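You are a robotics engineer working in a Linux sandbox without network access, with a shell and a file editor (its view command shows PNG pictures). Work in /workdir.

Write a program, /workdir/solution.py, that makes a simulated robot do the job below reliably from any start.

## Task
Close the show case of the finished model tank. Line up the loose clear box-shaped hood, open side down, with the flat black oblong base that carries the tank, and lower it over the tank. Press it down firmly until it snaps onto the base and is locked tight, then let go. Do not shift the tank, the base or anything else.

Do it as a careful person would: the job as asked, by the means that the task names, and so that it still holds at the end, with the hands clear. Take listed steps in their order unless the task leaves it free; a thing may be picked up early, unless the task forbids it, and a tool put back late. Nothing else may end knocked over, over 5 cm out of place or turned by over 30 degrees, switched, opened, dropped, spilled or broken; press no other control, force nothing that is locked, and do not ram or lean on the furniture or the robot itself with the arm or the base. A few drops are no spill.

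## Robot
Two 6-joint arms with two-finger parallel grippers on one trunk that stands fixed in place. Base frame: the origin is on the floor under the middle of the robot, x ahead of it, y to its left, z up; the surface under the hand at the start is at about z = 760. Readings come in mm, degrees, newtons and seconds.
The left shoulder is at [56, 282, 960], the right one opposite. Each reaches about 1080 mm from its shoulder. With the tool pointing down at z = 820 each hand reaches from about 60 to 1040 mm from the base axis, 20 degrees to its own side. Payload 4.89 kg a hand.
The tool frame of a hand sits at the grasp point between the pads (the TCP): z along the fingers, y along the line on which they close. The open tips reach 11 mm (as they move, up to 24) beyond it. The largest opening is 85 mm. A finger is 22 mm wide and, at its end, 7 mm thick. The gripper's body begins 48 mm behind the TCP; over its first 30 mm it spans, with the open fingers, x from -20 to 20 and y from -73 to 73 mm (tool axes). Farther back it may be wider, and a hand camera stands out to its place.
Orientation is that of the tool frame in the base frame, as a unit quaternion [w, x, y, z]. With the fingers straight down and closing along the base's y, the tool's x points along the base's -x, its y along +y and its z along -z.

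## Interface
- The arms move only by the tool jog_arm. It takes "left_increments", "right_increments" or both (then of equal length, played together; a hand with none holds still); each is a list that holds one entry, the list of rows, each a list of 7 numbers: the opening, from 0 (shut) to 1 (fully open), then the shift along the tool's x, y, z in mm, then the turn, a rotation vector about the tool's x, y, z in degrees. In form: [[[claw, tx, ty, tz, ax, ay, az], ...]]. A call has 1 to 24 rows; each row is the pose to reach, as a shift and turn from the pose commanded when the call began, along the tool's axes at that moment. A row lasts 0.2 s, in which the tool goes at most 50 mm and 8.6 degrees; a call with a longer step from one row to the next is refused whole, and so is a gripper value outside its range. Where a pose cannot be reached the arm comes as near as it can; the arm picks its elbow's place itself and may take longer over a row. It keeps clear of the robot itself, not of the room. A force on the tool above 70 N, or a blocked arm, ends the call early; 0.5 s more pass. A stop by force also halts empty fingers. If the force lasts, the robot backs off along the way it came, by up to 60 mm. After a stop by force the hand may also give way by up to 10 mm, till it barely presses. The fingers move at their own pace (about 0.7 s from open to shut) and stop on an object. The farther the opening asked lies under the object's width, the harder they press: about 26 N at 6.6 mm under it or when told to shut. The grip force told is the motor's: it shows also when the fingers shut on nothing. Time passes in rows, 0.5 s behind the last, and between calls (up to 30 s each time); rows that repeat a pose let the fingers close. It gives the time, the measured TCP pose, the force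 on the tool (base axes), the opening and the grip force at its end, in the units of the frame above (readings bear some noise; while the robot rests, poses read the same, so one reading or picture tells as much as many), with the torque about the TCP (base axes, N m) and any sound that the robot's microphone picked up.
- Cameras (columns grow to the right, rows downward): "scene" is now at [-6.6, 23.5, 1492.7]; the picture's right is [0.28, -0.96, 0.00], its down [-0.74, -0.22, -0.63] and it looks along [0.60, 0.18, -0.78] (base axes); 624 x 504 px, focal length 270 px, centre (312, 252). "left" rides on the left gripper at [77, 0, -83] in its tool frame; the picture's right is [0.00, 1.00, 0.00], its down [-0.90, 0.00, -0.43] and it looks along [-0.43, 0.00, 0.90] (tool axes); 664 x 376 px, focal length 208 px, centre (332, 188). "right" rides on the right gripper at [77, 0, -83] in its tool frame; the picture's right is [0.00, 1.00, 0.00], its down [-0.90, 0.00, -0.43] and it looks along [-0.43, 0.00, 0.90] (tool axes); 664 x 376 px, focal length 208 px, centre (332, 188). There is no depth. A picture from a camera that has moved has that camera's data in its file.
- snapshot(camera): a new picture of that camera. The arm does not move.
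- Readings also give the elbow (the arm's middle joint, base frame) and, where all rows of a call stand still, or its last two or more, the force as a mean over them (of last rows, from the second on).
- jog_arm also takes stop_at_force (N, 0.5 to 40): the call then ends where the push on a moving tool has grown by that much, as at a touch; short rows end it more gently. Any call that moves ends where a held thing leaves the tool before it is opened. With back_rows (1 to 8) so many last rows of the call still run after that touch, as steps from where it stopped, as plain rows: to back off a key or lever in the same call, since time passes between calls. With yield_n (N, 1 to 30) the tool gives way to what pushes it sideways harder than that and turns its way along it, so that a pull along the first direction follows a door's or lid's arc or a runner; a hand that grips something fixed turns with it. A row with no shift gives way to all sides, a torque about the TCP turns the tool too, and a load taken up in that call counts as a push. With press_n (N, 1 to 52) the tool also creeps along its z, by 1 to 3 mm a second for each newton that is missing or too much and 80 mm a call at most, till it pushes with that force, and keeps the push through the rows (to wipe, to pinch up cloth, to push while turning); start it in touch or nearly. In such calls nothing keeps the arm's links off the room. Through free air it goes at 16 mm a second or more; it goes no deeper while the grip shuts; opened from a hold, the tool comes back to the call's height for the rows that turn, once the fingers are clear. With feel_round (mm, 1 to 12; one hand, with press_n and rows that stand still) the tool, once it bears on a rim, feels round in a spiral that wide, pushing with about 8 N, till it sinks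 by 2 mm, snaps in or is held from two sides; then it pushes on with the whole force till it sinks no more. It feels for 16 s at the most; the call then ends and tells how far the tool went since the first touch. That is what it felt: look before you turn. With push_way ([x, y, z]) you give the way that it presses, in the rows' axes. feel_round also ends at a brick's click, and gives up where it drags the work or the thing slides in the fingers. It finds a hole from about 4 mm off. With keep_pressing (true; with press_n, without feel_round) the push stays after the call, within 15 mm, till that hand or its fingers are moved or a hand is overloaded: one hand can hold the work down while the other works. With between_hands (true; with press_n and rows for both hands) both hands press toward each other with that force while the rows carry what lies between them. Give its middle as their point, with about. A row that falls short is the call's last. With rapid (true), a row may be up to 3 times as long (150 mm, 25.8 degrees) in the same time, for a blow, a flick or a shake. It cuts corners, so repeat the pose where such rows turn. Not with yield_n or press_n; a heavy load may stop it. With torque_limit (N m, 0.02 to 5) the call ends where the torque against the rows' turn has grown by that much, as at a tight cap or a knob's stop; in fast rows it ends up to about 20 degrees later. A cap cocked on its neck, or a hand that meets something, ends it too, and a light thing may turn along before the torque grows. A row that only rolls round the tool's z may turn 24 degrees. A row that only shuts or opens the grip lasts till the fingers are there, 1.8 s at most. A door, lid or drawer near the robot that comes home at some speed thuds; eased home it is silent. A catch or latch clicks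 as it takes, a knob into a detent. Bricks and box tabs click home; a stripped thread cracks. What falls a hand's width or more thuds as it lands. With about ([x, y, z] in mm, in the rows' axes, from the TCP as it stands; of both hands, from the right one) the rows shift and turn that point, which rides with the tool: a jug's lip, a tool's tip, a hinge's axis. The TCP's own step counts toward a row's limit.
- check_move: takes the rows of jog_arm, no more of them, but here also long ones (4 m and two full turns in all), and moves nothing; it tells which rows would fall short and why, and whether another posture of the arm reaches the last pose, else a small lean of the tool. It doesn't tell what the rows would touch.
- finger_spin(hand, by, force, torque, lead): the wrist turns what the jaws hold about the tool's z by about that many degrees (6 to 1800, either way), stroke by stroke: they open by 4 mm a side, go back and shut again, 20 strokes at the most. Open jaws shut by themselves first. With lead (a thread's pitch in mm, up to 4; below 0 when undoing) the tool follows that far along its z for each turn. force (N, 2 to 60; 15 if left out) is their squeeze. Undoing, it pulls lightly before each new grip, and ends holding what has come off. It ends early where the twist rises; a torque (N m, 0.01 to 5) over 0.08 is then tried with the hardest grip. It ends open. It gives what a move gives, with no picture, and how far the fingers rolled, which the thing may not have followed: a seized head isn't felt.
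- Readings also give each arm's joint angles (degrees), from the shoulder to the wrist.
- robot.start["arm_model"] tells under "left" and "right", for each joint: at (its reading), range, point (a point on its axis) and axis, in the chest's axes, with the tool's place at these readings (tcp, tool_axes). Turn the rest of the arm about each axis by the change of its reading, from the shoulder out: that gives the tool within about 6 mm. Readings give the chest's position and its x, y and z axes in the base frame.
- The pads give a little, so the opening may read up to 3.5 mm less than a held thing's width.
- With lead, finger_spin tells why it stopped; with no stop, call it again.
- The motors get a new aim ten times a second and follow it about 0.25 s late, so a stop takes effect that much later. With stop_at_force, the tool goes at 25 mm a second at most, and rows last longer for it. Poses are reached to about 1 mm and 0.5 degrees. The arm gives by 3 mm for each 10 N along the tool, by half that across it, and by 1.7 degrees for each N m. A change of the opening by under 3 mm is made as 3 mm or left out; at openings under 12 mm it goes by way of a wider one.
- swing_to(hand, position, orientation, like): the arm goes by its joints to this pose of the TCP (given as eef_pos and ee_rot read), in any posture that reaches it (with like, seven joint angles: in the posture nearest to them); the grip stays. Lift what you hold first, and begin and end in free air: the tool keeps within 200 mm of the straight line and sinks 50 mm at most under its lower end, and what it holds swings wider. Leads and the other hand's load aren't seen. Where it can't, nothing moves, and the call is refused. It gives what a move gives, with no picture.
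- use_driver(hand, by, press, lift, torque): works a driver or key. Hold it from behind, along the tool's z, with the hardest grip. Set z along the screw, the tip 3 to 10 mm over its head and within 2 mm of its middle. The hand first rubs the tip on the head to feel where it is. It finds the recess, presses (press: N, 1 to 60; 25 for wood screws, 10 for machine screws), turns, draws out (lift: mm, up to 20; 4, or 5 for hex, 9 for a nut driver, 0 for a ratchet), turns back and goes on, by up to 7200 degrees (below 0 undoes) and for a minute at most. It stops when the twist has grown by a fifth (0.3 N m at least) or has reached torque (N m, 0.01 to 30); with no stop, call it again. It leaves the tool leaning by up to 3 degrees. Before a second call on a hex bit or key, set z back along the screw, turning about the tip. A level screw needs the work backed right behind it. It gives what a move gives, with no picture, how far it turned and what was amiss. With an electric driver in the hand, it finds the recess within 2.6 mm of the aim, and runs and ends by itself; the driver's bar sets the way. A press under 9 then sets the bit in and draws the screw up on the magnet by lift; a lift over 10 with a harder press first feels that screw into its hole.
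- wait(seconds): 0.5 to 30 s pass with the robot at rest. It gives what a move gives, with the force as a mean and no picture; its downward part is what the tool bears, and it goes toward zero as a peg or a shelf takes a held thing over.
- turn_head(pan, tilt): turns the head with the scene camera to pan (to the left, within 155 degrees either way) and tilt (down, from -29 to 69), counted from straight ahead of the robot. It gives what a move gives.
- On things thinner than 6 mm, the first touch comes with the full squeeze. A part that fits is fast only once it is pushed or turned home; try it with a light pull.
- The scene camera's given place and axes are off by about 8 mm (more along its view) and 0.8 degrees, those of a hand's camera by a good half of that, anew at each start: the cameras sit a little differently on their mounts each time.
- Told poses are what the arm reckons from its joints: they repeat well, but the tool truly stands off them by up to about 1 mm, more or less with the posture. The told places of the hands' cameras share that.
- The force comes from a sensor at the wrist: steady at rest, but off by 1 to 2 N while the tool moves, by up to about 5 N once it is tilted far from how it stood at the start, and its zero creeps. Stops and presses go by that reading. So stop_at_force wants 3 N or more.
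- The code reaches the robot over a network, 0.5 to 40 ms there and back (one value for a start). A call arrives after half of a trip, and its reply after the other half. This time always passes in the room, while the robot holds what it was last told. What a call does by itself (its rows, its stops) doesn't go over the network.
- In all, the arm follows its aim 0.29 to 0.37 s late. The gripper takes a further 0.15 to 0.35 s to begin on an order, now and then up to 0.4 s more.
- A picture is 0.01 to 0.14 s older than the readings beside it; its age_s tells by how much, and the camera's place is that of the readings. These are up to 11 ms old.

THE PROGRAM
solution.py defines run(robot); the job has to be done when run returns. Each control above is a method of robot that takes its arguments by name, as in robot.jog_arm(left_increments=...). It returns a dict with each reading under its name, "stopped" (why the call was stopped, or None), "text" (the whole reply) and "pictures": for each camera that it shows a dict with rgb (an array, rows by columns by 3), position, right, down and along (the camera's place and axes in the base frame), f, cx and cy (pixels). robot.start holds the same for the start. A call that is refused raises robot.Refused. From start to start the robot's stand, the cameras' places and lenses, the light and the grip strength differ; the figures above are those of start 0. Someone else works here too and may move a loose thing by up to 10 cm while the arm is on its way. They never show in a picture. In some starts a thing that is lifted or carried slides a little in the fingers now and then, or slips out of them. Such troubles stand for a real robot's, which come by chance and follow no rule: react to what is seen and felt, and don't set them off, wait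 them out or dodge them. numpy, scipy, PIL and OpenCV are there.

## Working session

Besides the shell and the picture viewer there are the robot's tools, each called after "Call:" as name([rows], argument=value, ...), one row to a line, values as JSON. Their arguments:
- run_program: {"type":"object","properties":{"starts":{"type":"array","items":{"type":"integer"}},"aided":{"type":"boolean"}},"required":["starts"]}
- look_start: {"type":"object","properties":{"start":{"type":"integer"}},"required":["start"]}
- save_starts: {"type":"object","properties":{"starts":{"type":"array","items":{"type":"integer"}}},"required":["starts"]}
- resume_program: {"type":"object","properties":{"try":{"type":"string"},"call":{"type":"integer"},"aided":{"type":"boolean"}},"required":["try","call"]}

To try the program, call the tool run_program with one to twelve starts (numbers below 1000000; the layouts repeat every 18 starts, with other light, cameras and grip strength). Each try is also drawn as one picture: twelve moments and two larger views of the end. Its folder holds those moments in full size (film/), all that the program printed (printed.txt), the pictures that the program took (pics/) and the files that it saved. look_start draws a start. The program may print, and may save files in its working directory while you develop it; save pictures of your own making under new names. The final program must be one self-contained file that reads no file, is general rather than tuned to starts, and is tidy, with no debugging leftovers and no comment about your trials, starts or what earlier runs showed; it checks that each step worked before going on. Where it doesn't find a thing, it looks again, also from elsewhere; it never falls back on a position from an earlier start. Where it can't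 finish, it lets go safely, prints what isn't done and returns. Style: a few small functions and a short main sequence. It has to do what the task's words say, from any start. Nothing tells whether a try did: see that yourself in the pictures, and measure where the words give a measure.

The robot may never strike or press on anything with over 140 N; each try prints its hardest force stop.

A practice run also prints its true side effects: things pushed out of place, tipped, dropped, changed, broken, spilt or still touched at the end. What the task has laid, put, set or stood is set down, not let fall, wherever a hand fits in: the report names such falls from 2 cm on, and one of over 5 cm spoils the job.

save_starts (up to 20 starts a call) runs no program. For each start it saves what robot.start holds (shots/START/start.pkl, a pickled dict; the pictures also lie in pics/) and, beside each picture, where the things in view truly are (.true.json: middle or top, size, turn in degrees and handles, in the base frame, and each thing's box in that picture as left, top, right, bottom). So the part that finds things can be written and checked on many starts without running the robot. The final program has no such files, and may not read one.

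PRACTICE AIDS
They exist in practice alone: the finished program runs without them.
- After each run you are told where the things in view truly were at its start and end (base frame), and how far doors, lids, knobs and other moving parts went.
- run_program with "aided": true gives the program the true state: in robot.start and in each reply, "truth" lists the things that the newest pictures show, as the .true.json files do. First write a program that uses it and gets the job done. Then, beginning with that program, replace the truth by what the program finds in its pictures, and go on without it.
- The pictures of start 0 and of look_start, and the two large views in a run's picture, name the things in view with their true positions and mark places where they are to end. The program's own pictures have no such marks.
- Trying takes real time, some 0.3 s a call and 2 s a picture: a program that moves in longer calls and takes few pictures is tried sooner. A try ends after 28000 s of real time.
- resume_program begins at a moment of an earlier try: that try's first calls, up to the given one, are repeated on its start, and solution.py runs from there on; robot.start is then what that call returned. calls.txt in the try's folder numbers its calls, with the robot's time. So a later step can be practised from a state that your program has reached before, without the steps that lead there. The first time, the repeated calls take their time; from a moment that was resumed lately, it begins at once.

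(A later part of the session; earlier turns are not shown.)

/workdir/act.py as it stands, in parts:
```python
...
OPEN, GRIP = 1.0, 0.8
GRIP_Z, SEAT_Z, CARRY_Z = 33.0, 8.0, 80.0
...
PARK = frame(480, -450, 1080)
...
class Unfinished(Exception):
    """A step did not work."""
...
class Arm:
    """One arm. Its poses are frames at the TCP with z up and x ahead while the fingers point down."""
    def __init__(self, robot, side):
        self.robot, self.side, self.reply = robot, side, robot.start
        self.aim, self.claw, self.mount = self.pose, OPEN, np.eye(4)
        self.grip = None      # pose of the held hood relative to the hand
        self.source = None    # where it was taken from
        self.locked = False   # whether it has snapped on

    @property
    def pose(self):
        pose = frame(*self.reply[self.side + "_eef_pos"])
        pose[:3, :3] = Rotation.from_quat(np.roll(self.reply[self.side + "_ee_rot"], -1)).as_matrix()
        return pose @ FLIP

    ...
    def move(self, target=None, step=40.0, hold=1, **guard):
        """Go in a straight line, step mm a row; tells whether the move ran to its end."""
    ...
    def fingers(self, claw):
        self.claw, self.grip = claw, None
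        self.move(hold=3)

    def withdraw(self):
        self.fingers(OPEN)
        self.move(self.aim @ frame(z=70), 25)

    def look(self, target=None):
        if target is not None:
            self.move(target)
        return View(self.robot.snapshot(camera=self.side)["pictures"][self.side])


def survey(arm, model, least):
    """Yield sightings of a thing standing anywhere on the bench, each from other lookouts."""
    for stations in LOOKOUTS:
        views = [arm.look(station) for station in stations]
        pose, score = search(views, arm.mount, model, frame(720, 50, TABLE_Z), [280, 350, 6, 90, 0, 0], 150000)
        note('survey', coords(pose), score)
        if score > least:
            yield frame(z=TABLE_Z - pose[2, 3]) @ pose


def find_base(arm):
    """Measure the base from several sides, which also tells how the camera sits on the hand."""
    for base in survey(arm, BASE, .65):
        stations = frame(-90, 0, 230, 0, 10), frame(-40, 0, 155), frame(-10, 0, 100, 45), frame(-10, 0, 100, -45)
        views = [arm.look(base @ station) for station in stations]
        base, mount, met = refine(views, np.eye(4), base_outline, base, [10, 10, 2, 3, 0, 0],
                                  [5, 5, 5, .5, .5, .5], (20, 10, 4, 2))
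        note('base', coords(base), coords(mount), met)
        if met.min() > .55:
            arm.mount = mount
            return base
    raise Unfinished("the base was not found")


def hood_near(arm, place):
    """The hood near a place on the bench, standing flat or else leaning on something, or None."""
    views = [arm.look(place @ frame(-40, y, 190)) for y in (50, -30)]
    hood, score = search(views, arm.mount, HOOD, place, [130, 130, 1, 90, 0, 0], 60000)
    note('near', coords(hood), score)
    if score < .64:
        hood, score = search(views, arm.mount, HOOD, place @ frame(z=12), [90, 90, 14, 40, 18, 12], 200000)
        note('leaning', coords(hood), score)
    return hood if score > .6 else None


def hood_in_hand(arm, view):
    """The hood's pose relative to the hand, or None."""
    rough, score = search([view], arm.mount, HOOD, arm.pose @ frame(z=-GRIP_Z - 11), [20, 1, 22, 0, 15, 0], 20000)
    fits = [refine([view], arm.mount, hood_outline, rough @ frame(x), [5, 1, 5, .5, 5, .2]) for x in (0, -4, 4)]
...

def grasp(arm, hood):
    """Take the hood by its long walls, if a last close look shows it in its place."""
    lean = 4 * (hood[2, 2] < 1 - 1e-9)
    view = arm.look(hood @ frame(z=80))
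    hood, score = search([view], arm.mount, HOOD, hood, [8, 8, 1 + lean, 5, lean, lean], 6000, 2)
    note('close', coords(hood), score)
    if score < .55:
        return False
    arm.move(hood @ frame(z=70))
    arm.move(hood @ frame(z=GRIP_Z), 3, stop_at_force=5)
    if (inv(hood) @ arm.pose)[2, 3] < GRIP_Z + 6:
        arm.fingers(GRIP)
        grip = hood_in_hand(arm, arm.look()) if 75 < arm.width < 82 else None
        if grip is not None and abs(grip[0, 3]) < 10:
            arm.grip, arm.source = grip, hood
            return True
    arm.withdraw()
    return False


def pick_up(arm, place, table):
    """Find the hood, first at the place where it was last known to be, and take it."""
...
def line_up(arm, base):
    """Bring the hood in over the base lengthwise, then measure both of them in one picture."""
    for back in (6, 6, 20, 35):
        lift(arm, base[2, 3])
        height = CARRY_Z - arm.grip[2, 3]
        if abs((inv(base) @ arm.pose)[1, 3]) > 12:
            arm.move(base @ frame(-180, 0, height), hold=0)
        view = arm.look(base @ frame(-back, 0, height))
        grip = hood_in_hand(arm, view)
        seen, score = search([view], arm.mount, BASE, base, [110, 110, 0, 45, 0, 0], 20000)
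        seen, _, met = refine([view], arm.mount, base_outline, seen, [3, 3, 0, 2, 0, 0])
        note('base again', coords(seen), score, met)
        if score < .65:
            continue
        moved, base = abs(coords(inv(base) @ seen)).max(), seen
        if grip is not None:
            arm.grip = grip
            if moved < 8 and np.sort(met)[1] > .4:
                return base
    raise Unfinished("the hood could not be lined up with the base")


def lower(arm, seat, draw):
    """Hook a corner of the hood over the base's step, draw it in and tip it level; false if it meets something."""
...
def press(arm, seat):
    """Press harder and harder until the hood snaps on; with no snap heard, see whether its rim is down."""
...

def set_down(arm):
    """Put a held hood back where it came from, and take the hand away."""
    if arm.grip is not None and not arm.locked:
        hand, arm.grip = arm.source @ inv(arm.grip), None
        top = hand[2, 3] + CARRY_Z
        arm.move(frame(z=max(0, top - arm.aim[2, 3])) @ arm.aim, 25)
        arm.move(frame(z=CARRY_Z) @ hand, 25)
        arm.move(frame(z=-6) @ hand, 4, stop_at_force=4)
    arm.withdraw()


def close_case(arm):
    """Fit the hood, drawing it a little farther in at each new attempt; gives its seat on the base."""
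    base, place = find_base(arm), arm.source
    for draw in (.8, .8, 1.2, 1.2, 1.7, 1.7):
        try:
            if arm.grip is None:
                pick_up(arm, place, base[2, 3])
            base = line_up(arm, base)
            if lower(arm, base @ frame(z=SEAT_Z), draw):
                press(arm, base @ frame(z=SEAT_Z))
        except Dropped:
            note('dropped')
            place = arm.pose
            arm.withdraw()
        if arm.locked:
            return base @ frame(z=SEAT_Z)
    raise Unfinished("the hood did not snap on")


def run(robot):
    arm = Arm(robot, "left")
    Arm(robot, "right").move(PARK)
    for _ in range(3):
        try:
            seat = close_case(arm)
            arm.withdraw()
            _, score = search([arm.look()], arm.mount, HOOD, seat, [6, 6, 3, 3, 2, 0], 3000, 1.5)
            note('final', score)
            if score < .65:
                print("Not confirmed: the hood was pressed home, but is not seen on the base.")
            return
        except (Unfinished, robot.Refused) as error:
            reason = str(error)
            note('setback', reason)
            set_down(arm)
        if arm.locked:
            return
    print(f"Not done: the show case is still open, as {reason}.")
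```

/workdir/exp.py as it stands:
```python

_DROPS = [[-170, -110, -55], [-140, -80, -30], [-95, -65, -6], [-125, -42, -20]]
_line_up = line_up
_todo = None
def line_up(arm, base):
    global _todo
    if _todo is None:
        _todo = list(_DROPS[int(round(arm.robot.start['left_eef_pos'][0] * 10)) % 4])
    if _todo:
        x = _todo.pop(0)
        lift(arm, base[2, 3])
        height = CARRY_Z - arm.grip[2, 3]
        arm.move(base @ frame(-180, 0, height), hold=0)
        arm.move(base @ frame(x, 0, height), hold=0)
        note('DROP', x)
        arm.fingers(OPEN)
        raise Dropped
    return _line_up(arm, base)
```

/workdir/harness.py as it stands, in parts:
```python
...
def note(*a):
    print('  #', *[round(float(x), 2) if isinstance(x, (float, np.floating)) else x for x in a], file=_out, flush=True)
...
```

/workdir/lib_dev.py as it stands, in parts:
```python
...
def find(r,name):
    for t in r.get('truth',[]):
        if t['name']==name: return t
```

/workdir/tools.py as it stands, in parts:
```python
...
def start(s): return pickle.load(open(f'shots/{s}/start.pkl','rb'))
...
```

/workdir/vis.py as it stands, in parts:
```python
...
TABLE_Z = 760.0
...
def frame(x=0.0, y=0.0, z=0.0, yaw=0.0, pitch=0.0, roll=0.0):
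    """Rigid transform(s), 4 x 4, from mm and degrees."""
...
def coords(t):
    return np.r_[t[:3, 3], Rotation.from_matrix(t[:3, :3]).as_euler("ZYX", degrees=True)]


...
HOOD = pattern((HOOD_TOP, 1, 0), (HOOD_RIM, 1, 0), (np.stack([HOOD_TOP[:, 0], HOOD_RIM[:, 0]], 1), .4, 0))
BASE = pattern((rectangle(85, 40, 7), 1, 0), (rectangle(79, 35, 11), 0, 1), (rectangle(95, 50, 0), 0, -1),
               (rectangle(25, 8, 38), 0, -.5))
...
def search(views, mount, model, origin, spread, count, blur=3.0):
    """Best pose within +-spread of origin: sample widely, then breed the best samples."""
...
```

```bash
cd /workdir && python - <<'E'
s=open('act.py').read()
def sub(a,b):
    global s
    assert s.count(a)==1,(a,s.count(a)); s=s.replace(a,b)
def func(name,new):
    global s
    i=s.index('def '+name+'('); j=s.find('\n\n\ndef ',i); j=len(s) if j<0 else j
    s=s[:i]+new.strip('\n')+(s[j:] if j<len(s) else '\n')
sub('''        self.aim, self.claw, self.mount = self.pose, OPEN, np.eye(4)
        self.grip = None      # pose of the held hood relative to the hand
        self.source = None    # where it was taken from
        self.locked = False   # whether it has snapped on
''','''        self.aim, self.claw = self.pose, OPEN
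        self.mount = np.eye(4)  # correction to the told place of the hand's camera
        self.table = TABLE_Z    # height of the bench
        self.grip = None        # pose of the held hood relative to the hand
        self.source = None      # where the hood was taken from
        self.locked = False     # whether it has snapped on
''')
sub("frame(720, 50, TABLE_Z)","frame(720, 50, arm.table)")
sub("frame(z=TABLE_Z - pose[2, 3])","frame(z=arm.table - pose[2, 3])")
sub("            arm.mount = mount\n","            arm.mount, arm.table = mount, base[2, 3]\n")
func('hood_near','''
def hood_near(arm, place):
    """The hood near a place on the bench, standing flat or else leaning on something, or None."""
    place = frame(*place[:2, 3], arm.table)
    views = [arm.look(place @ frame(-40, y, 190)) for y in (50, -30)]
    hood, score = search(views, arm.mount, HOOD, place, [130, 130, 1, 90, 0, 0], 60000)
    note('near', coords(hood), score)
    if score < .64:
        leaning, better = search(views, arm.mount, HOOD, place @ frame(z=14), [90, 90, 16, 40, 20, 38], 500000)
        note('leaning', coords(leaning), better)
        if better > score + .04:
            hood, score = leaning, better
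    return hood if score > .48 else None
''')
func('grasp','''
def grasp(arm, hood):
    """Take the hood by its long walls, if closer looks on the way down show it in its place."""
    lean = 0 if hood[2, 2] > .9999 else 4
    for height in (130, 80):
        view = arm.look(hood @ frame(z=height))
        hood, score = search([view], arm.mount, HOOD, hood, [8, 8, 1 + lean, 5, lean, lean], 6000, 2)
        note('close', coords(hood), score)
        if score < .58:
            return False
    arm.move(hood @ frame(z=70))
    arm.move(hood @ frame(z=GRIP_Z), 3, stop_at_force=5)
    if (inv(hood) @ arm.pose)[2, 3] < GRIP_Z + 6:
        arm.fingers(GRIP)
        grip = hood_in_hand(arm, arm.look()) if 75 < arm.width < 82 else None
        if grip is not None and abs(grip[0, 3]) < 10:
            arm.grip, arm.source = grip, hood
            return True
    arm.withdraw()
    return False
''')
func('pick_up','''
def pick_up(arm, places):
    """Look for the hood at the given places, then all over the bench, and take it."""
    for place in chain(places, survey(arm, HOOD, .54)):
        for _ in range(2):
            hood = hood_near(arm, place)
            if hood is None:
                break
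            if grasp(arm, hood):
                return
    raise Unfinished("the hood was not found or could not be taken")
''')
func('lift','''
def lift(arm, grip):
    """Raise the hood straight up until its rim clears the tank."""
    arm.move(frame(z=max(0, arm.table + CARRY_Z - (arm.pose @ grip)[2, 3])) @ arm.aim, 30, hold=0)
''')
sub('''    """Bring the hood in over the base lengthwise, then measure both of them in one picture."""''',
    '''    """Bring the hood in over the base lengthwise and measure both in one picture; gives the base, or None."""''')
sub("lift(arm, base[2, 3])","lift(arm, arm.grip)")
sub('''    raise Unfinished("the hood could not be lined up with the base")''','''    return None''')
func('set_down','''
def set_down(arm):
    """Put a held hood back where it came from, and take the hand away."""
    grip, arm.grip = arm.grip, None
    if grip is not None and not arm.locked:
        lift(arm, grip)
        arm.move(frame(z=CARRY_Z) @ arm.source @ inv(grip), 25)
        arm.move(frame(z=-6) @ arm.source @ inv(grip), 4, stop_at_force=4)
    arm.withdraw()
''')
func('close_case','''
def fit_hood(arm, base):
    """Put the hood on until it locks, drawing it farther in at later attempts; gives the base's last pose."""
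    places = []
    for draw in (.8, .8, .8, 1.2, 1.2, 1.7, 1.7):
        try:
            if arm.grip is None:
                pick_up(arm, places)
            seen = line_up(arm, base)
            if seen is None:
                note('setback')
                set_down(arm)
                places, base = [arm.source], next(survey(arm, BASE, .65), base)
                continue
            base, seat = seen, seen @ frame(z=SEAT_Z)
            if lower(arm, seat, draw):
                press(arm, seat)
        except Dropped:
            note('dropped')
            places = [arm.pose]
            arm.withdraw()
        if arm.locked:
            return base
    raise Unfinished("the hood did not snap on")


def let_go(arm, base):
    """Take the hand away and see that the hood stays on the base."""
    arm.withdraw()
    _, score = search([arm.look()], arm.mount, HOOD, base @ frame(z=SEAT_Z), [6, 6, 3, 3, 2, 0], 3000, 1.5)
    note('final', score)
    if score < .65:
        raise Unfinished("the hood was pressed home, but is not seen on the base")
''')
func('run','''
def run(robot):
    arm = Arm(robot, "left")
    try:
        Arm(robot, "right").move(PARK)
        base = find_base(arm)
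        base = fit_hood(arm, base)
        let_go(arm, base)
    except (Unfinished, robot.Refused) as reason:
        set_down(arm)
        print("The show case is not closed for sure:", reason)
''')
open('act.py','w').write(s)
v=open('vis.py').read()
if 'chain' not in v: open('vis.py','w').write('from itertools import chain\n\n'+v)
e=open('exp.py').read().replace("lift(arm, base[2, 3])","lift(arm, arm.grip)")
e=e.replace("[[-170, -110, -55], [-140, -80, -30], [-95, -65, -6], [-125, -42, -20]]","[[-170, -110], [-140, -80], [-95], [-6, -20]]")
open('exp.py','w').write(e)
E
cat vis.py act.py exp.py harness.py > solution.py && python -c "import ast;ast.parse(open('/workdir/solution.py').read())"
cat > sm.sh <<'E'
for d in runs/$1_*; do echo == $d; grep -E "DROP|TEST|T show case|T finished|# (near|leaning|close|survey|setback|base |touch|final|dropped)|stopped|snap" $d/out.txt | awk '/T show case hood/{h=$0;next} /T finished/{t=$0;next} /T show case \(/{b=$0;next} {if(h!=""){print h; h=""} if(t!=""){print t;t=""} if(b!=""){print b;b=""} print}' | sed -E 's/ +/ /g;s/finished model //;s/show case //' | cut -c1-${3:-90} | tail -n +${2:-1}; done
E
```

```text
(no output)
```

Call:
run_program(starts=[0,3,7,2], aided=true)

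```text
start 0: the program ran to its end; ended at 108 s after 77 calls; force stops 0; side effects: none; picture: runs/015_start0/film.png
truly, at the start (base frame, mm): show case middle [880.0, 80.0, 766.0], turned 90.0 degrees; dusting brush middle [738.0, 205.0, 765.0], turned 94.0 degrees; model turret middle [615.0, 283.0, 773.0], turned 91.0 degrees; inspection stamp middle [590.0, -150.0, 794.0], turned 98.0 degrees; model turret middle [615.0, 336.0, 773.0], turned 92.0 degrees; grey turret tray middle [615.0, 335.0, 768.0], turned 90.0 degrees; masking tape middle [605.0, 165.0, 772.0], turned 110.0 degrees; model turret middle [615.0, 388.0, 773.0], turned 92.0 degrees; model tank hull middle [859.0, 310.0, 771.0], turned 88.0 degrees; count button middle [568.0, 25.0, 807.0], slid to -0.0 (shut 0.0, open 5.0); ink pad middle [625.0, -250.0, 768.0], turned 90.0 degrees; model tank hull middle [864.0, 364.0, 771.0], turned 87.0 degrees; zero button middle [568.0, 60.0, 807.0], slid to -0.0 (shut 0.0, open 4.0); nearly empty bag of model parts middle [875.0, 196.0, 765.0]; show case hood middle [720.0, -50.0, 786.0], turned 90.0 degrees; tally counter middle [573.0, 40.0, 782.0], turned 90.0 degrees
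truly, at the end (base frame, mm): show case middle [881.0, 80.0, 766.0], turned 90.0 degrees; show case hood middle [775.0, 146.0, 794.0], turned 134.0 degrees; model turret middle [615.0, 283.0, 773.0], turned 91.0 degrees; masking tape middle [604.0, 166.0, 772.0], turned 110.0 degrees; dusting brush middle [729.0, 234.0, 764.0], turned 96.0 degrees; model turret middle [615.0, 336.0, 773.0], turned 92.0 degrees; zero button middle [568.0, 60.0, 807.0], slid to -0.0 (shut 0.0, open 4.0); grey turret tray middle [615.0, 335.0, 768.0], turned 90.0 degrees; model turret middle [615.0, 388.0, 773.0], turned 92.0 degrees; count button middle [568.0, 25.0, 807.0], slid to -0.0 (shut 0.0, open 5.0); tally counter middle [573.0, 40.0, 782.0], turned 90.0 degrees; model tank hull middle [859.0, 310.0, 771.0], turned 88.0 degrees; nearly empty bag of model parts middle [867.0, 209.0, 765.0]; model turret middle [896.0, 80.0, 796.0], turned 90.0 degrees; finished model tank middle [866.0, 80.0, 783.0], turned 90.0 degrees; model tank hull middle [864.0, 364.0, 771.0], turned 87.0 degrees
truly, parts that move: count button slides from 0 (shut) to 5 (open) mm: -0 at the start, -0 to -0 on the way, -0 at the end; zero button slides from 0 (shut) to 4 (open) mm: -0 at the start, -0 to -0 on the way, -0 at the end; bench scale tare button slides from 0 (shut) to 2 (open) mm: -0 at the start, -0 to -0 on the way, -0 at the end
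The show case is not closed for sure: the hood was not found or could not be taken

start 3: the program ran to its end; ended at 113 s after 81 calls; force stops 0; side effects: none; picture: runs/015_start3/film.png
truly, at the start (base frame, mm): show case middle [830.0, 80.0, 766.0], turned 90.0 degrees; model turret middle [565.0, 283.0, 773.0], turned 91.0 degrees; masking tape middle [555.0, 165.0, 772.0], turned 110.0 degrees; model turret middle [565.0, 336.0, 773.0], turned 92.0 degrees; dusting brush middle [688.0, 205.0, 765.0], turned 94.0 degrees; grey turret tray middle [565.0, 335.0, 768.0], turned 90.0 degrees; model turret middle [565.0, 388.0, 773.0], turned 92.0 degrees; zero button middle [518.0, 60.0, 807.0], slid to -0.0 (shut 0.0, open 4.0); inspection stamp middle [540.0, -150.0, 794.0], turned 98.0 degrees; count button middle [518.0, 25.0, 807.0], slid to -0.0 (shut 0.0, open 5.0); tally counter middle [523.0, 40.0, 782.0], turned 90.0 degrees; model tank hull middle [809.0, 310.0, 771.0], turned 88.0 degrees; ink pad middle [575.0, -250.0, 768.0], turned 90.0 degrees; show case hood middle [670.0, -50.0, 786.0], turned 90.0 degrees; nearly empty bag of model parts middle [825.0, 196.0, 765.0]; model tank hull middle [814.0, 364.0, 771.0], turned 87.0 degrees
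truly, at the end (base frame, mm): show case middle [831.0, 79.0, 766.0], turned 90.0 degrees; show case hood middle [831.0, 79.0, 794.0], turned 90.0 degrees; model turret middle [847.0, 79.0, 796.0], turned 92.0 degrees; finished model tank middle [817.0, 78.0, 783.0], turned 92.0 degrees; nearly empty bag of model parts middle [825.0, 196.0, 765.0]; dusting brush middle [688.0, 205.0, 765.0], turned 94.0 degrees; model tank hull middle [809.0, 310.0, 771.0], turned 88.0 degrees; bench scale tare button middle [898.0, -166.0, 779.0], slid to -0.0 (shut 0.0, open 2.0); model tank hull middle [814.0, 364.0, 771.0], turned 87.0 degrees; masking tape middle [555.0, 165.0, 772.0], turned 110.0 degrees; bench scale middle [815.0, -225.0, 769.0], turned 93.0 degrees; zero button middle [518.0, 60.0, 807.0], slid to -0.0 (shut 0.0, open 4.0); count button middle [518.0, 25.0, 807.0], slid to -0.0 (shut 0.0, open 5.0); tally counter middle [523.0, 40.0, 782.0], turned 90.0 degrees; model turret middle [565.0, 283.0, 773.0], turned 91.0 degrees; inspection stamp middle [540.0, -150.0, 794.0], turned 98.0 degrees
truly, parts that move: zero button slides from 0 (shut) to 4 (open) mm: -0 at the start, -0 to -0 on the way, -0 at the end; count button slides from 0 (shut) to 5 (open) mm: -0 at the start, -0 to -0 on the way, -0 at the end; bench scale tare button slides from 0 (shut) to 2 (open) mm: -0 at the start, -0 to -0 on the way, -0 at the end

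start 7: the program ran to its end; ended at 89 s after 63 calls; force stops 0; side effects: none; picture: runs/015_start7/film.png
truly, at the start (base frame, mm): show case middle [830.0, 80.0, 766.0], turned 90.0 degrees; inspection stamp middle [540.0, -150.0, 794.0], turned 98.0 degrees; show case hood middle [670.0, -50.0, 786.0], turned 90.0 degrees; ink pad middle [575.0, -250.0, 768.0], turned 90.0 degrees; bench scale middle [815.0, -225.0, 769.0], turned 93.0 degrees; model turret middle [565.0, 283.0, 773.0], turned 91.0 degrees; count button middle [518.0, 25.0, 807.0], slid to -0.0 (shut 0.0, open 5.0); masking tape middle [555.0, 165.0, 772.0], turned 110.0 degrees; model turret middle [565.0, 336.0, 773.0], turned 92.0 degrees; zero button middle [518.0, 60.0, 807.0], slid to -0.0 (shut 0.0, open 4.0); grey turret tray middle [565.0, 335.0, 768.0], turned 90.0 degrees; tally counter middle [523.0, 40.0, 782.0], turned 90.0 degrees; bench scale tare button middle [898.0, -166.0, 779.0], slid to -0.0 (shut 0.0, open 2.0); dusting brush middle [688.0, 205.0, 765.0], turned 94.0 degrees; model turret middle [565.0, 388.0, 773.0], turned 92.0 degrees; model turret middle [845.0, 80.0, 796.0], turned 90.0 degrees
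truly, at the end (base frame, mm): show case middle [830.0, 78.0, 766.0], turned 90.0 degrees; show case hood middle [830.0, 78.0, 794.0], turned 90.0 degrees; model turret middle [845.0, 78.0, 796.0], turned 90.0 degrees; finished model tank middle [815.0, 78.0, 783.0], turned 90.0 degrees; nearly empty bag of model parts middle [825.0, 196.0, 765.0]; dusting brush middle [688.0, 205.0, 765.0], turned 94.0 degrees; model tank hull middle [809.0, 310.0, 771.0], turned 88.0 degrees; bench scale tare button middle [898.0, -166.0, 779.0], slid to -0.0 (shut 0.0, open 2.0); model tank hull middle [814.0, 364.0, 771.0], turned 87.0 degrees; masking tape middle [555.0, 165.0, 772.0], turned 110.0 degrees; zero button middle [518.0, 60.0, 807.0], slid to -0.0 (shut 0.0, open 4.0); bench scale middle [815.0, -225.0, 769.0], turned 93.0 degrees; tally counter middle [523.0, 40.0, 782.0], turned 90.0 degrees; count button middle [518.0, 25.0, 807.0], slid to -0.0 (shut 0.0, open 5.0); model turret middle [565.0, 283.0, 773.0], turned 91.0 degrees; inspection stamp middle [540.0, -150.0, 794.0], turned 98.0 degrees
truly, parts that move: count button slides from 0 (shut) to 5 (open) mm: -0 at the start, -0 to -0 on the way, -0 at the end; zero button slides from 0 (shut) to 4 (open) mm: -0 at the start, -0 to -0 on the way, -0 at the end; bench scale tare button slides from 0 (shut) to 2 (open) mm: -0 at the start, -0 to -0 on the way, -0 at the end

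start 2: the program ran to its end; ended at 120 s after 82 calls; force stops 0; side effects: none; picture: runs/015_start2/film.png
truly, at the start (base frame, mm): show case middle [780.0, 130.0, 766.0], turned 90.0 degrees; model turret middle [515.0, 333.0, 773.0], turned 91.0 degrees; model turret middle [515.0, 386.0, 773.0], turned 92.0 degrees; inspection stamp middle [490.0, -100.0, 794.0], turned 98.0 degrees; ink pad middle [525.0, -200.0, 768.0], turned 90.0 degrees; show case hood middle [620.0, 0.0, 786.0], turned 90.0 degrees; grey turret tray middle [515.0, 385.0, 768.0], turned 90.0 degrees; model turret middle [515.0, 438.0, 773.0], turned 92.0 degrees; masking tape middle [505.0, 215.0, 772.0], turned 110.0 degrees; dusting brush middle [638.0, 255.0, 765.0], turned 94.0 degrees; bench scale middle [765.0, -175.0, 769.0], turned 93.0 degrees; zero button middle [468.0, 110.0, 807.0], slid to -0.0 (shut 0.0, open 4.0); count button middle [468.0, 75.0, 807.0], slid to -0.0 (shut 0.0, open 5.0); tally counter middle [473.0, 90.0, 782.0], turned 90.0 degrees; model tank hull middle [759.0, 360.0, 771.0], turned 88.0 degrees; bench scale tare button middle [848.0, -116.0, 779.0], slid to -0.0 (shut 0.0, open 2.0)
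truly, at the end (base frame, mm): show case middle [781.0, 128.0, 766.0], turned 90.0 degrees; show case hood middle [781.0, 128.0, 794.0], turned 90.0 degrees; model turret middle [797.0, 127.0, 796.0], turned 84.0 degrees; finished model tank middle [767.0, 130.0, 783.0], turned 84.0 degrees; nearly empty bag of model parts middle [777.0, 247.0, 765.0]; dusting brush middle [638.0, 255.0, 765.0], turned 94.0 degrees; model tank hull middle [759.0, 360.0, 771.0], turned 88.0 degrees; bench scale tare button middle [848.0, -116.0, 779.0], slid to -0.0 (shut 0.0, open 2.0); masking tape middle [505.0, 215.0, 772.0], turned 110.0 degrees; model tank hull middle [764.0, 414.0, 771.0], turned 87.0 degrees; zero button middle [468.0, 110.0, 807.0], slid to -0.0 (shut 0.0, open 4.0); bench scale middle [765.0, -175.0, 769.0], turned 93.0 degrees; tally counter middle [473.0, 90.0, 782.0], turned 90.0 degrees; count button middle [468.0, 75.0, 807.0], slid to -0.0 (shut 0.0, open 5.0); model turret middle [515.0, 333.0, 773.0], turned 91.0 degrees; inspection stamp middle [490.0, -100.0, 794.0], turned 98.0 degrees
truly, parts that move: zero button slides from 0 (shut) to 4 (open) mm: -0 at the start, -0 to -0 on the way, -0 at the end; count button slides from 0 (shut) to 5 (open) mm: -0 at the start, -0 to -0 on the way, -0 at the end; bench scale tare button slides from 0 (shut) to 2 (open) mm: -0 at the start, -0 to -0 on the way, -0 at the end
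```

```bash
cd /workdir && bash sm.sh 015 8 84 | grep -v "T (" | head -120
```

```text
== runs/015_start0
 # close [719.16 -50.89 756.57 0.07 0. 0. ] 0.74
 # close [718.85 -50.89 755.75 0.07 0. 0. ] 0.72
 T hood ([710.0, 79.0, 865.0], 90.0, 0)
 # DROP -170
 T hood ([703.0, 85.0, 788.0], 99.0, 3)
 # dropped
 # near [702.46 84.09 756.04 8.88 0. 0. ] 0.59
 # leaning [702.16 84.32 756.2 9.24 -1.51 1.14] 0.6
 # close [702.35 84.08 755.97 9.31 0. 0. ] 0.65
 # close [701.57 84.52 756.96 9.01 0. 0. ] 0.65
 T hood ([771.0, 79.0, 865.0], 90.0, 2)
 # DROP -110
 T hood ([775.0, 146.0, 794.0], 134.0, 7)
 T tank ([866.0, 80.0, 783.0], 90.0, 0)
 # dropped
 # near [883.08 79.02 757.36 -0.57 0. 0. ] 0.41
 # leaning [859.3 78.94 754.41 -0.51 20. -0.73] 0.51
 # close [865.26 77.49 747.42 -1.49 19.9 -4.43] 0.55
 # near [897.43 80.03 756.85 -0.12 0. 0. ] 0.34
 # leaning [853.73 79.69 754.37 0.04 18.74 -0.09] 0.47
 # survey [ 627.65 -243.27 750.37 -4.24 0. 0. ] 0.35
 # survey [631.75 285.41 759.59 -2.95 0. 0. ] 0.41
 # survey [776.12 141.61 762.37 46.52 0. 0. ] 0.41
== runs/015_start2
 # close [619.74 -0.13 760.69 0.28 0. 0. ] 0.75
 # close [620.9 0.17 759.69 0.05 0. 0. ] 0.7
 T hood ([773.0, 129.0, 866.0], 90.0, 0)
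 # DROP -6
 T hood ([766.0, 118.0, 797.0], 93.0, 9)
 T tank ([765.0, 128.0, 783.0], 91.0, 0)
 # dropped
 # near [766.13 120.25 761.08 2.24 0. 0. ] 0.5
 # leaning [766.28 122.31 772.75 3.07 -4.76 8.81] 0.71
 # close [768.29 122.37 769.54 2.58 -4.32 9.11] 0.73
 # close [769.05 122.18 770.41 2.4 -4.88 8.93] 0.74
 T hood ([759.0, 129.0, 865.0], 90.0, 1)
 T tank ([765.0, 128.0, 783.0], 92.0, 0)
 # DROP -20
 T hood ([773.0, 168.0, 804.0], 91.0, 36)
 T tank ([766.0, 132.0, 783.0], 84.0, 0)
 # dropped
 # near [768.18 130.41 759.1 -0.11 0. 0. ] 0.35
 # leaning [772.26 152.45 781.78 1.54 -1.71 -35.72] 0.59
 # close [772.61 151.44 782.08 1.91 -0.97 -36.1 ] 0.76
 # close [772.64 151.7 782.68 1.6 -0.8 -36.15] 0.8
 T hood ([774.0, 129.0, 867.0], 90.0, 1)
 # base again [779.61 129.1 760.1 0.39 0. 0. ] 0.89 [0.99 0.99 0.94 0.99]
 T hood ([781.0, 127.0, 795.0], 90.0, 0)
 T tank ([767.0, 130.0, 783.0], 84.0, 0)
 # touch [ 1.29 -2.05 1.56 0.03 -0.1 -0.06]
77 112.6 [780.4, 128.0, 801.4] F [-2.1, 1.8, 13.0] 78.8 37.7 press_n=16 snap
 T hood ([781.0, 128.0, 794.0], 90.0, 0)
 T tank ([767.0, 130.0, 783.0], 84.0, 0)
 # final 0.85
== runs/015_start3
 # close [670.14 -49.88 759.41 -0.05 0. 0. ] 0.73
 # close [670.26 -49.68 759.49 -0. 0. 0. ] 0.69
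 T hood ([690.0, 80.0, 848.0], 90.0, 1)
 # DROP -140
 T hood ([697.0, 80.0, 803.0], 88.0, 12)
 # dropped
 # near [782.72 80.53 758.58 -1.38 0. 0. ] 0.45
 # leaning [706.31 80.02 773.19 -1.53 -13.22 -0.65] 0.61
 # close [704.59 80.4 774.61 -1.45 -13.12 -0.11] 0.68
 # close [704.2 80.21 776.34 -1.79 -13.09 -0.21] 0.78
 T hood ([750.0, 80.0, 860.0], 90.0, 1)
 # DROP -80
 T hood ([760.0, 72.0, 807.0], 85.0, 14)
 T tank ([816.0, 79.0, 783.0], 92.0, 0)
 # dropped
 # near [807.51 77.62 758.58 0.44 0. 0. ] 0.47
 # leaning [769.21 70.49 779.83 -5.25 -15.76 -0.05] 0.61
 # close [769.19 72.31 779.67 -5.02 -15.17 2.68] 0.7
 # close [768.33 72.02 780.11 -5.07 -14.65 1.9 ] 0.77
 T hood ([820.0, 80.0, 848.0], 90.0, 0)
 # base again [831.29 79.83 759.58 0.06 0. 0. ] 0.85 [0.47 0.99 0.94 0.99]
 T hood ([831.0, 78.0, 798.0], 90.0, 0)
 T tank ([817.0, 78.0, 783.0], 92.0, 0)
 # touch [ 1.23 -1.37 3.75 -0.17 -0.24 0.33]
 T hood ([832.0, 79.0, 797.0], 90.0, 1)
76 105.7 [836.3, 78.0, 818.1] F [-1.0, 1.1, 9.6] 79.2 30.8 press_n=16 snap
 T hood ([831.0, 79.0, 794.0], 90.0, 0)
 T tank ([817.0, 78.0, 783.0], 92.0, 0)
 # final 0.79
== runs/015_start7
 # close [670.85 -48.71 758.9 0.08 0. 0. ] 0.76
 # close [670.66 -48.86 758.13 0.22 0. 0. ] 0.72
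 T hood ([735.0, 81.0, 865.0], 90.0, 0)
 # DROP -95
 T hood ([732.0, 69.0, 808.0], 89.0, 16)
 # dropped
 # near [734.91 70.79 757.19 -0.8 0. 0. ] 0.45
 # leaning [740.45 69.82 780.45 -1.16 -16.77 -0.8 ] 0.65
 # close [742.3 70.35 779.42 -1.03 -16.83 0.39] 0.72
 # close [740.99 70.37 780.64 -1.29 -16.47 0.2 ] 0.75
 T hood ([824.0, 81.0, 866.0], 91.0, 1)
 # base again [830.93 80.8 758.18 0.04 0. 0. ] 0.93 [0.94 0.99 0.97 0.99]
 T hood ([831.0, 79.0, 795.0], 90.0, 0)
 T tank ([816.0, 79.0, 783.0], 90.0, 0)
 # touch [ 0.68 -1.06 1.65 -0.13 0.07 0.06]
 T hood ([831.0, 78.0, 795.0], 90.0, 0)
 T tank ([816.0, 78.0, 783.0], 90.0, 0)
58 81.6 [831.5, 78.3, 798.7] F [-3.2, 2.0, 14.5] 79.1 42.0 press_n=16 snap
 T hood ([830.0, 78.0, 794.0], 90.0, 0)
 T tank ([815.0, 78.0, 783.0], 90.0, 0)
 # final 0.83
```

```bash
cd /workdir && sed -i 's/\[90, 90, 16, 40, 20, 38\], 500000/[100, 100, 16, 60, 20, 38], 800000/; s/survey(arm, HOOD, .54)/survey(arm, HOOD, .38)/; s/if score < .58:/if score < .6:/' act.py && cp exp.py exp_drop.py && cat > exp.py <<'E'

_CASES = [dict(base=(-90, 40), near=(60, 0), deaf=1), dict(base=(0, -100), near=(0, -70), lost=1),
          dict(base=(70, 70), late=(0, 10)), dict(base=(0, 100), late=(-40, 0))]
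_c = None
_find_base, _hood_near, _line_up, _search = find_base, hood_near, line_up, search
def find_base(arm):
    global _c
    _c = dict(_CASES[int(round(arm.robot.start['left_eef_pos'][0] * 10)) % 4]); note('TEST', _c)
    if _c.get('deaf'):
        mv = arm.move
        def move(*a, **k):
            was = arm.locked; r = mv(*a, **k); arm.locked = was; return r
        arm.move = move
    return frame(*_c['base']) @ _find_base(arm)
def hood_near(arm, place):
    h = _hood_near(arm, place)
    return frame(*_c.pop('near')) @ h if 'near' in _c else h
def line_up(arm, base):
    b = _line_up(arm, base)
    return None if _c.pop('lost', 0) else b
_n = 0
def search(views, mount, model, origin, spread, count, blur=3.):
    global _n
    p, s = _search(views, mount, model, origin, spread, count, blur)
    if count == 6000:
        _n += 1
        if _n == 2 and 'late' in _c: p = frame(*_c['late']) @ p
    return p, s
E
cat vis.py act.py exp.py harness.py > solution.py && python -c "import ast;ast.parse(open('/workdir/solution.py').read())"
```

```text
(no output)
```

Call:
run_program(starts=[1,4,6,12], aided=true)

```text
start 1: the program ran to its end; ended at 123 s after 88 calls; force stops 0; side effects: none; picture: runs/016_start1/film.png
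truly, at the start (base frame, mm): show case middle [780.0, 80.0, 766.0], turned 90.0 degrees; model tank hull middle [759.0, 310.0, 771.0], turned 88.0 degrees; model tank hull middle [764.0, 364.0, 771.0], turned 87.0 degrees; dusting brush middle [638.0, 205.0, 765.0], turned 94.0 degrees; ink pad middle [525.0, -250.0, 768.0], turned 90.0 degrees; bench scale middle [765.0, -225.0, 769.0], turned 93.0 degrees; nearly empty bag of model parts middle [775.0, 196.0, 765.0]; model tank hull middle [754.0, 499.0, 771.0], turned 85.0 degrees; inspection stamp middle [490.0, -150.0, 794.0], turned 98.0 degrees; grey turret tray middle [515.0, 335.0, 768.0], turned 90.0 degrees; show case hood middle [620.0, -50.0, 786.0], turned 90.0 degrees; model turret middle [515.0, 336.0, 773.0], turned 92.0 degrees; model turret middle [515.0, 388.0, 773.0], turned 92.0 degrees; model turret middle [515.0, 283.0, 773.0], turned 91.0 degrees; foil snippet middle [684.0, 542.0, 760.0], its own corners [[692.0, 533.0, 760.0], [694.0, 549.0, 760.0], [676.0, 551.0, 760.0], [674.0, 535.0, 760.0]], 100% lying open; foil offcut middle [642.0, 548.0, 760.0], its own corners [[670.0, 509.0, 760.0], [661.0, 593.0, 760.0], [617.0, 589.0, 760.0], [615.0, 503.0, 760.0]], 100% lying open
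truly, at the end (base frame, mm): show case middle [781.0, 78.0, 766.0], turned 90.0 degrees; show case hood middle [781.0, 78.0, 794.0], turned 90.0 degrees; model turret middle [796.0, 78.0, 796.0], turned 90.0 degrees; finished model tank middle [766.0, 78.0, 783.0], turned 90.0 degrees; nearly empty bag of model parts middle [775.0, 196.0, 765.0]; dusting brush middle [638.0, 205.0, 765.0], turned 94.0 degrees; model tank hull middle [759.0, 310.0, 771.0], turned 88.0 degrees; bench scale tare button middle [848.0, -166.0, 779.0], slid to -0.0 (shut 0.0, open 2.0); model tank hull middle [764.0, 364.0, 771.0], turned 87.0 degrees; masking tape middle [505.0, 165.0, 772.0], turned 110.0 degrees; zero button middle [468.0, 60.0, 807.0], slid to -0.0 (shut 0.0, open 4.0); bench scale middle [765.0, -225.0, 769.0], turned 93.0 degrees; tally counter middle [473.0, 40.0, 782.0], turned 90.0 degrees; count button middle [468.0, 25.0, 807.0], slid to -0.0 (shut 0.0, open 5.0); model turret middle [515.0, 283.0, 773.0], turned 91.0 degrees; ink pad middle [525.0, -250.0, 768.0], turned 90.0 degrees
truly, parts that move: count button slides from 0 (shut) to 5 (open) mm: -0 at the start, -0 to -0 on the way, -0 at the end; zero button slides from 0 (shut) to 4 (open) mm: -0 at the start, -0 to -0 on the way, -0 at the end; bench scale tare button slides from 0 (shut) to 2 (open) mm: -0 at the start, -0 to -0 on the way, -0 at the end

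start 4: the program ran to its end; ended at 242 s after 183 calls; force stops 0; side effects: none; picture: runs/016_start4/film.png
truly, at the start (base frame, mm): show case middle [880.0, 80.0, 766.0], turned 90.0 degrees; ink pad middle [625.0, -250.0, 768.0], turned 90.0 degrees; inspection stamp middle [590.0, -150.0, 794.0], turned 98.0 degrees; show case hood middle [720.0, -50.0, 786.0], turned 90.0 degrees; model turret middle [615.0, 336.0, 773.0], turned 92.0 degrees; model turret middle [615.0, 388.0, 773.0], turned 92.0 degrees; model turret middle [615.0, 283.0, 773.0], turned 91.0 degrees; bench scale middle [865.0, -225.0, 769.0], turned 93.0 degrees; grey turret tray middle [615.0, 335.0, 768.0], turned 90.0 degrees; count button middle [568.0, 25.0, 807.0], slid to -0.0 (shut 0.0, open 5.0); masking tape middle [605.0, 165.0, 772.0], turned 110.0 degrees; dusting brush middle [738.0, 205.0, 765.0], turned 94.0 degrees; tally counter middle [573.0, 40.0, 782.0], turned 90.0 degrees; zero button middle [568.0, 60.0, 807.0], slid to -0.0 (shut 0.0, open 4.0); bench scale tare button middle [948.0, -166.0, 779.0], slid to -0.0 (shut 0.0, open 2.0); model tank hull middle [859.0, 310.0, 771.0], turned 88.0 degrees
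truly, at the end (base frame, mm): show case middle [880.0, 80.0, 766.0], turned 90.0 degrees; show case hood middle [707.0, -49.0, 786.0], turned 90.0 degrees; count button middle [568.0, 25.0, 807.0], slid to -0.0 (shut 0.0, open 5.0); inspection stamp middle [590.0, -150.0, 794.0], turned 98.0 degrees; zero button middle [568.0, 60.0, 807.0], slid to -0.0 (shut 0.0, open 4.0); tally counter middle [573.0, 40.0, 782.0], turned 90.0 degrees; model turret middle [895.0, 80.0, 796.0], turned 90.0 degrees; finished model tank middle [865.0, 80.0, 783.0], turned 90.0 degrees; ink pad middle [625.0, -250.0, 768.0], turned 90.0 degrees; masking tape middle [605.0, 165.0, 772.0], turned 110.0 degrees; bench scale middle [865.0, -225.0, 769.0], turned 93.0 degrees; dusting brush middle [738.0, 205.0, 765.0], turned 94.0 degrees; nearly empty bag of model parts middle [875.0, 196.0, 765.0]; model turret middle [615.0, 283.0, 773.0], turned 91.0 degrees; model tank hull middle [859.0, 310.0, 771.0], turned 88.0 degrees; grey turret tray middle [615.0, 335.0, 768.0], turned 90.0 degrees
truly, parts that move: count button slides from 0 (shut) to 5 (open) mm: -0 at the start, -0 to -0 on the way, -0 at the end; zero button slides from 0 (shut) to 4 (open) mm: -0 at the start, -0 to -0 on the way, -0 at the end; bench scale tare button slides from 0 (shut) to 2 (open) mm: -0 at the start, -0 to -0 on the way, -0 at the end
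The show case is not closed for sure: the hood was not found or could not be taken

start 6: the program ran to its end; ended at 87 s after 62 calls; force stops 0; side effects: none; picture: runs/016_start6/film.png
truly, at the start (base frame, mm): show case middle [780.0, 130.0, 766.0], turned 90.0 degrees; dusting brush middle [638.0, 255.0, 765.0], turned 94.0 degrees; masking tape middle [505.0, 215.0, 772.0], turned 110.0 degrees; model turret middle [515.0, 333.0, 773.0], turned 91.0 degrees; model turret middle [515.0, 386.0, 773.0], turned 92.0 degrees; grey turret tray middle [515.0, 385.0, 768.0], turned 90.0 degrees; zero button middle [468.0, 110.0, 807.0], slid to -0.0 (shut 0.0, open 4.0); model turret middle [515.0, 438.0, 773.0], turned 92.0 degrees; count button middle [468.0, 75.0, 807.0], slid to -0.0 (shut 0.0, open 5.0); inspection stamp middle [490.0, -100.0, 794.0], turned 98.0 degrees; tally counter middle [473.0, 90.0, 782.0], turned 90.0 degrees; model tank hull middle [759.0, 360.0, 771.0], turned 88.0 degrees; ink pad middle [525.0, -200.0, 768.0], turned 90.0 degrees; nearly empty bag of model parts middle [775.0, 246.0, 765.0]; model turret middle [795.0, 130.0, 796.0], turned 90.0 degrees; finished model tank middle [765.0, 130.0, 783.0], turned 90.0 degrees
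truly, at the end (base frame, mm): show case middle [780.0, 129.0, 766.0], turned 90.0 degrees; show case hood middle [780.0, 129.0, 794.0], turned 90.0 degrees; model turret middle [795.0, 129.0, 796.0], turned 90.0 degrees; finished model tank middle [765.0, 129.0, 783.0], turned 90.0 degrees; nearly empty bag of model parts middle [775.0, 246.0, 765.0]; dusting brush middle [638.0, 255.0, 765.0], turned 94.0 degrees; model tank hull middle [759.0, 360.0, 771.0], turned 88.0 degrees; bench scale tare button middle [848.0, -116.0, 779.0], slid to -0.0 (shut 0.0, open 2.0); model tank hull middle [764.0, 414.0, 771.0], turned 87.0 degrees; masking tape middle [505.0, 215.0, 772.0], turned 110.0 degrees; zero button middle [468.0, 110.0, 807.0], slid to -0.0 (shut 0.0, open 4.0); bench scale middle [765.0, -175.0, 769.0], turned 93.0 degrees; tally counter middle [473.0, 90.0, 782.0], turned 90.0 degrees; count button middle [468.0, 75.0, 807.0], slid to -0.0 (shut 0.0, open 5.0); model turret middle [515.0, 333.0, 773.0], turned 91.0 degrees; inspection stamp middle [490.0, -100.0, 794.0], turned 98.0 degrees
truly, parts that move: zero button slides from 0 (shut) to 4 (open) mm: -0 at the start, -0 to -0 on the way, -0 at the end; count button slides from 0 (shut) to 5 (open) mm: -0 at the start, -0 to -0 on the way, -0 at the end; bench scale tare button slides from 0 (shut) to 2 (open) mm: -0 at the start, -0 to -0 on the way, -0 at the end

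start 12: the program ran to its end; ended at 131 s after 94 calls; force stops 0; side effects: none; picture: runs/016_start12/film.png
truly, at the start (base frame, mm): show case middle [780.0, 80.0, 766.0], turned 90.0 degrees; inspection stamp middle [490.0, -150.0, 794.0], turned 98.0 degrees; show case hood middle [620.0, -50.0, 786.0], turned 90.0 degrees; ink pad middle [525.0, -250.0, 768.0], turned 90.0 degrees; count button middle [468.0, 25.0, 807.0], slid to -0.0 (shut 0.0, open 5.0); model turret middle [515.0, 283.0, 773.0], turned 91.0 degrees; model turret middle [515.0, 336.0, 773.0], turned 92.0 degrees; bench scale middle [765.0, -225.0, 769.0], turned 93.0 degrees; grey turret tray middle [515.0, 335.0, 768.0], turned 90.0 degrees; model turret middle [515.0, 388.0, 773.0], turned 92.0 degrees; dusting brush middle [638.0, 205.0, 765.0], turned 94.0 degrees; zero button middle [468.0, 60.0, 807.0], slid to -0.0 (shut 0.0, open 4.0); tally counter middle [473.0, 40.0, 782.0], turned 90.0 degrees; masking tape middle [505.0, 165.0, 772.0], turned 110.0 degrees; model tank hull middle [759.0, 310.0, 771.0], turned 88.0 degrees; model tank hull middle [764.0, 364.0, 771.0], turned 87.0 degrees
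truly, at the end (base frame, mm): show case middle [782.0, 79.0, 766.0], turned 90.0 degrees; show case hood middle [782.0, 79.0, 794.0], turned 90.0 degrees; model turret middle [797.0, 79.0, 796.0], turned 90.0 degrees; finished model tank middle [767.0, 79.0, 783.0], turned 90.0 degrees; nearly empty bag of model parts middle [775.0, 196.0, 765.0]; dusting brush middle [638.0, 205.0, 765.0], turned 94.0 degrees; model tank hull middle [759.0, 310.0, 771.0], turned 88.0 degrees; bench scale tare button middle [848.0, -166.0, 779.0], slid to -0.0 (shut 0.0, open 2.0); masking tape middle [505.0, 165.0, 772.0], turned 110.0 degrees; model tank hull middle [764.0, 364.0, 771.0], turned 87.0 degrees; zero button middle [468.0, 60.0, 807.0], slid to -0.0 (shut 0.0, open 4.0); bench scale middle [765.0, -225.0, 769.0], turned 93.0 degrees; count button middle [468.0, 25.0, 807.0], slid to -0.0 (shut 0.0, open 5.0); tally counter middle [473.0, 40.0, 782.0], turned 90.0 degrees; ink pad middle [525.0, -250.0, 768.0], turned 90.0 degrees; model turret middle [515.0, 283.0, 773.0], turned 91.0 degrees
truly, parts that move: count button slides from 0 (shut) to 5 (open) mm: -0 at the start, -0 to -0 on the way, -0 at the end; zero button slides from 0 (shut) to 4 (open) mm: -0 at the start, -0 to -0 on the way, -0 at the end; bench scale tare button slides from 0 (shut) to 2 (open) mm: -0 at the start, -0 to -0 on the way, -0 at the end
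```

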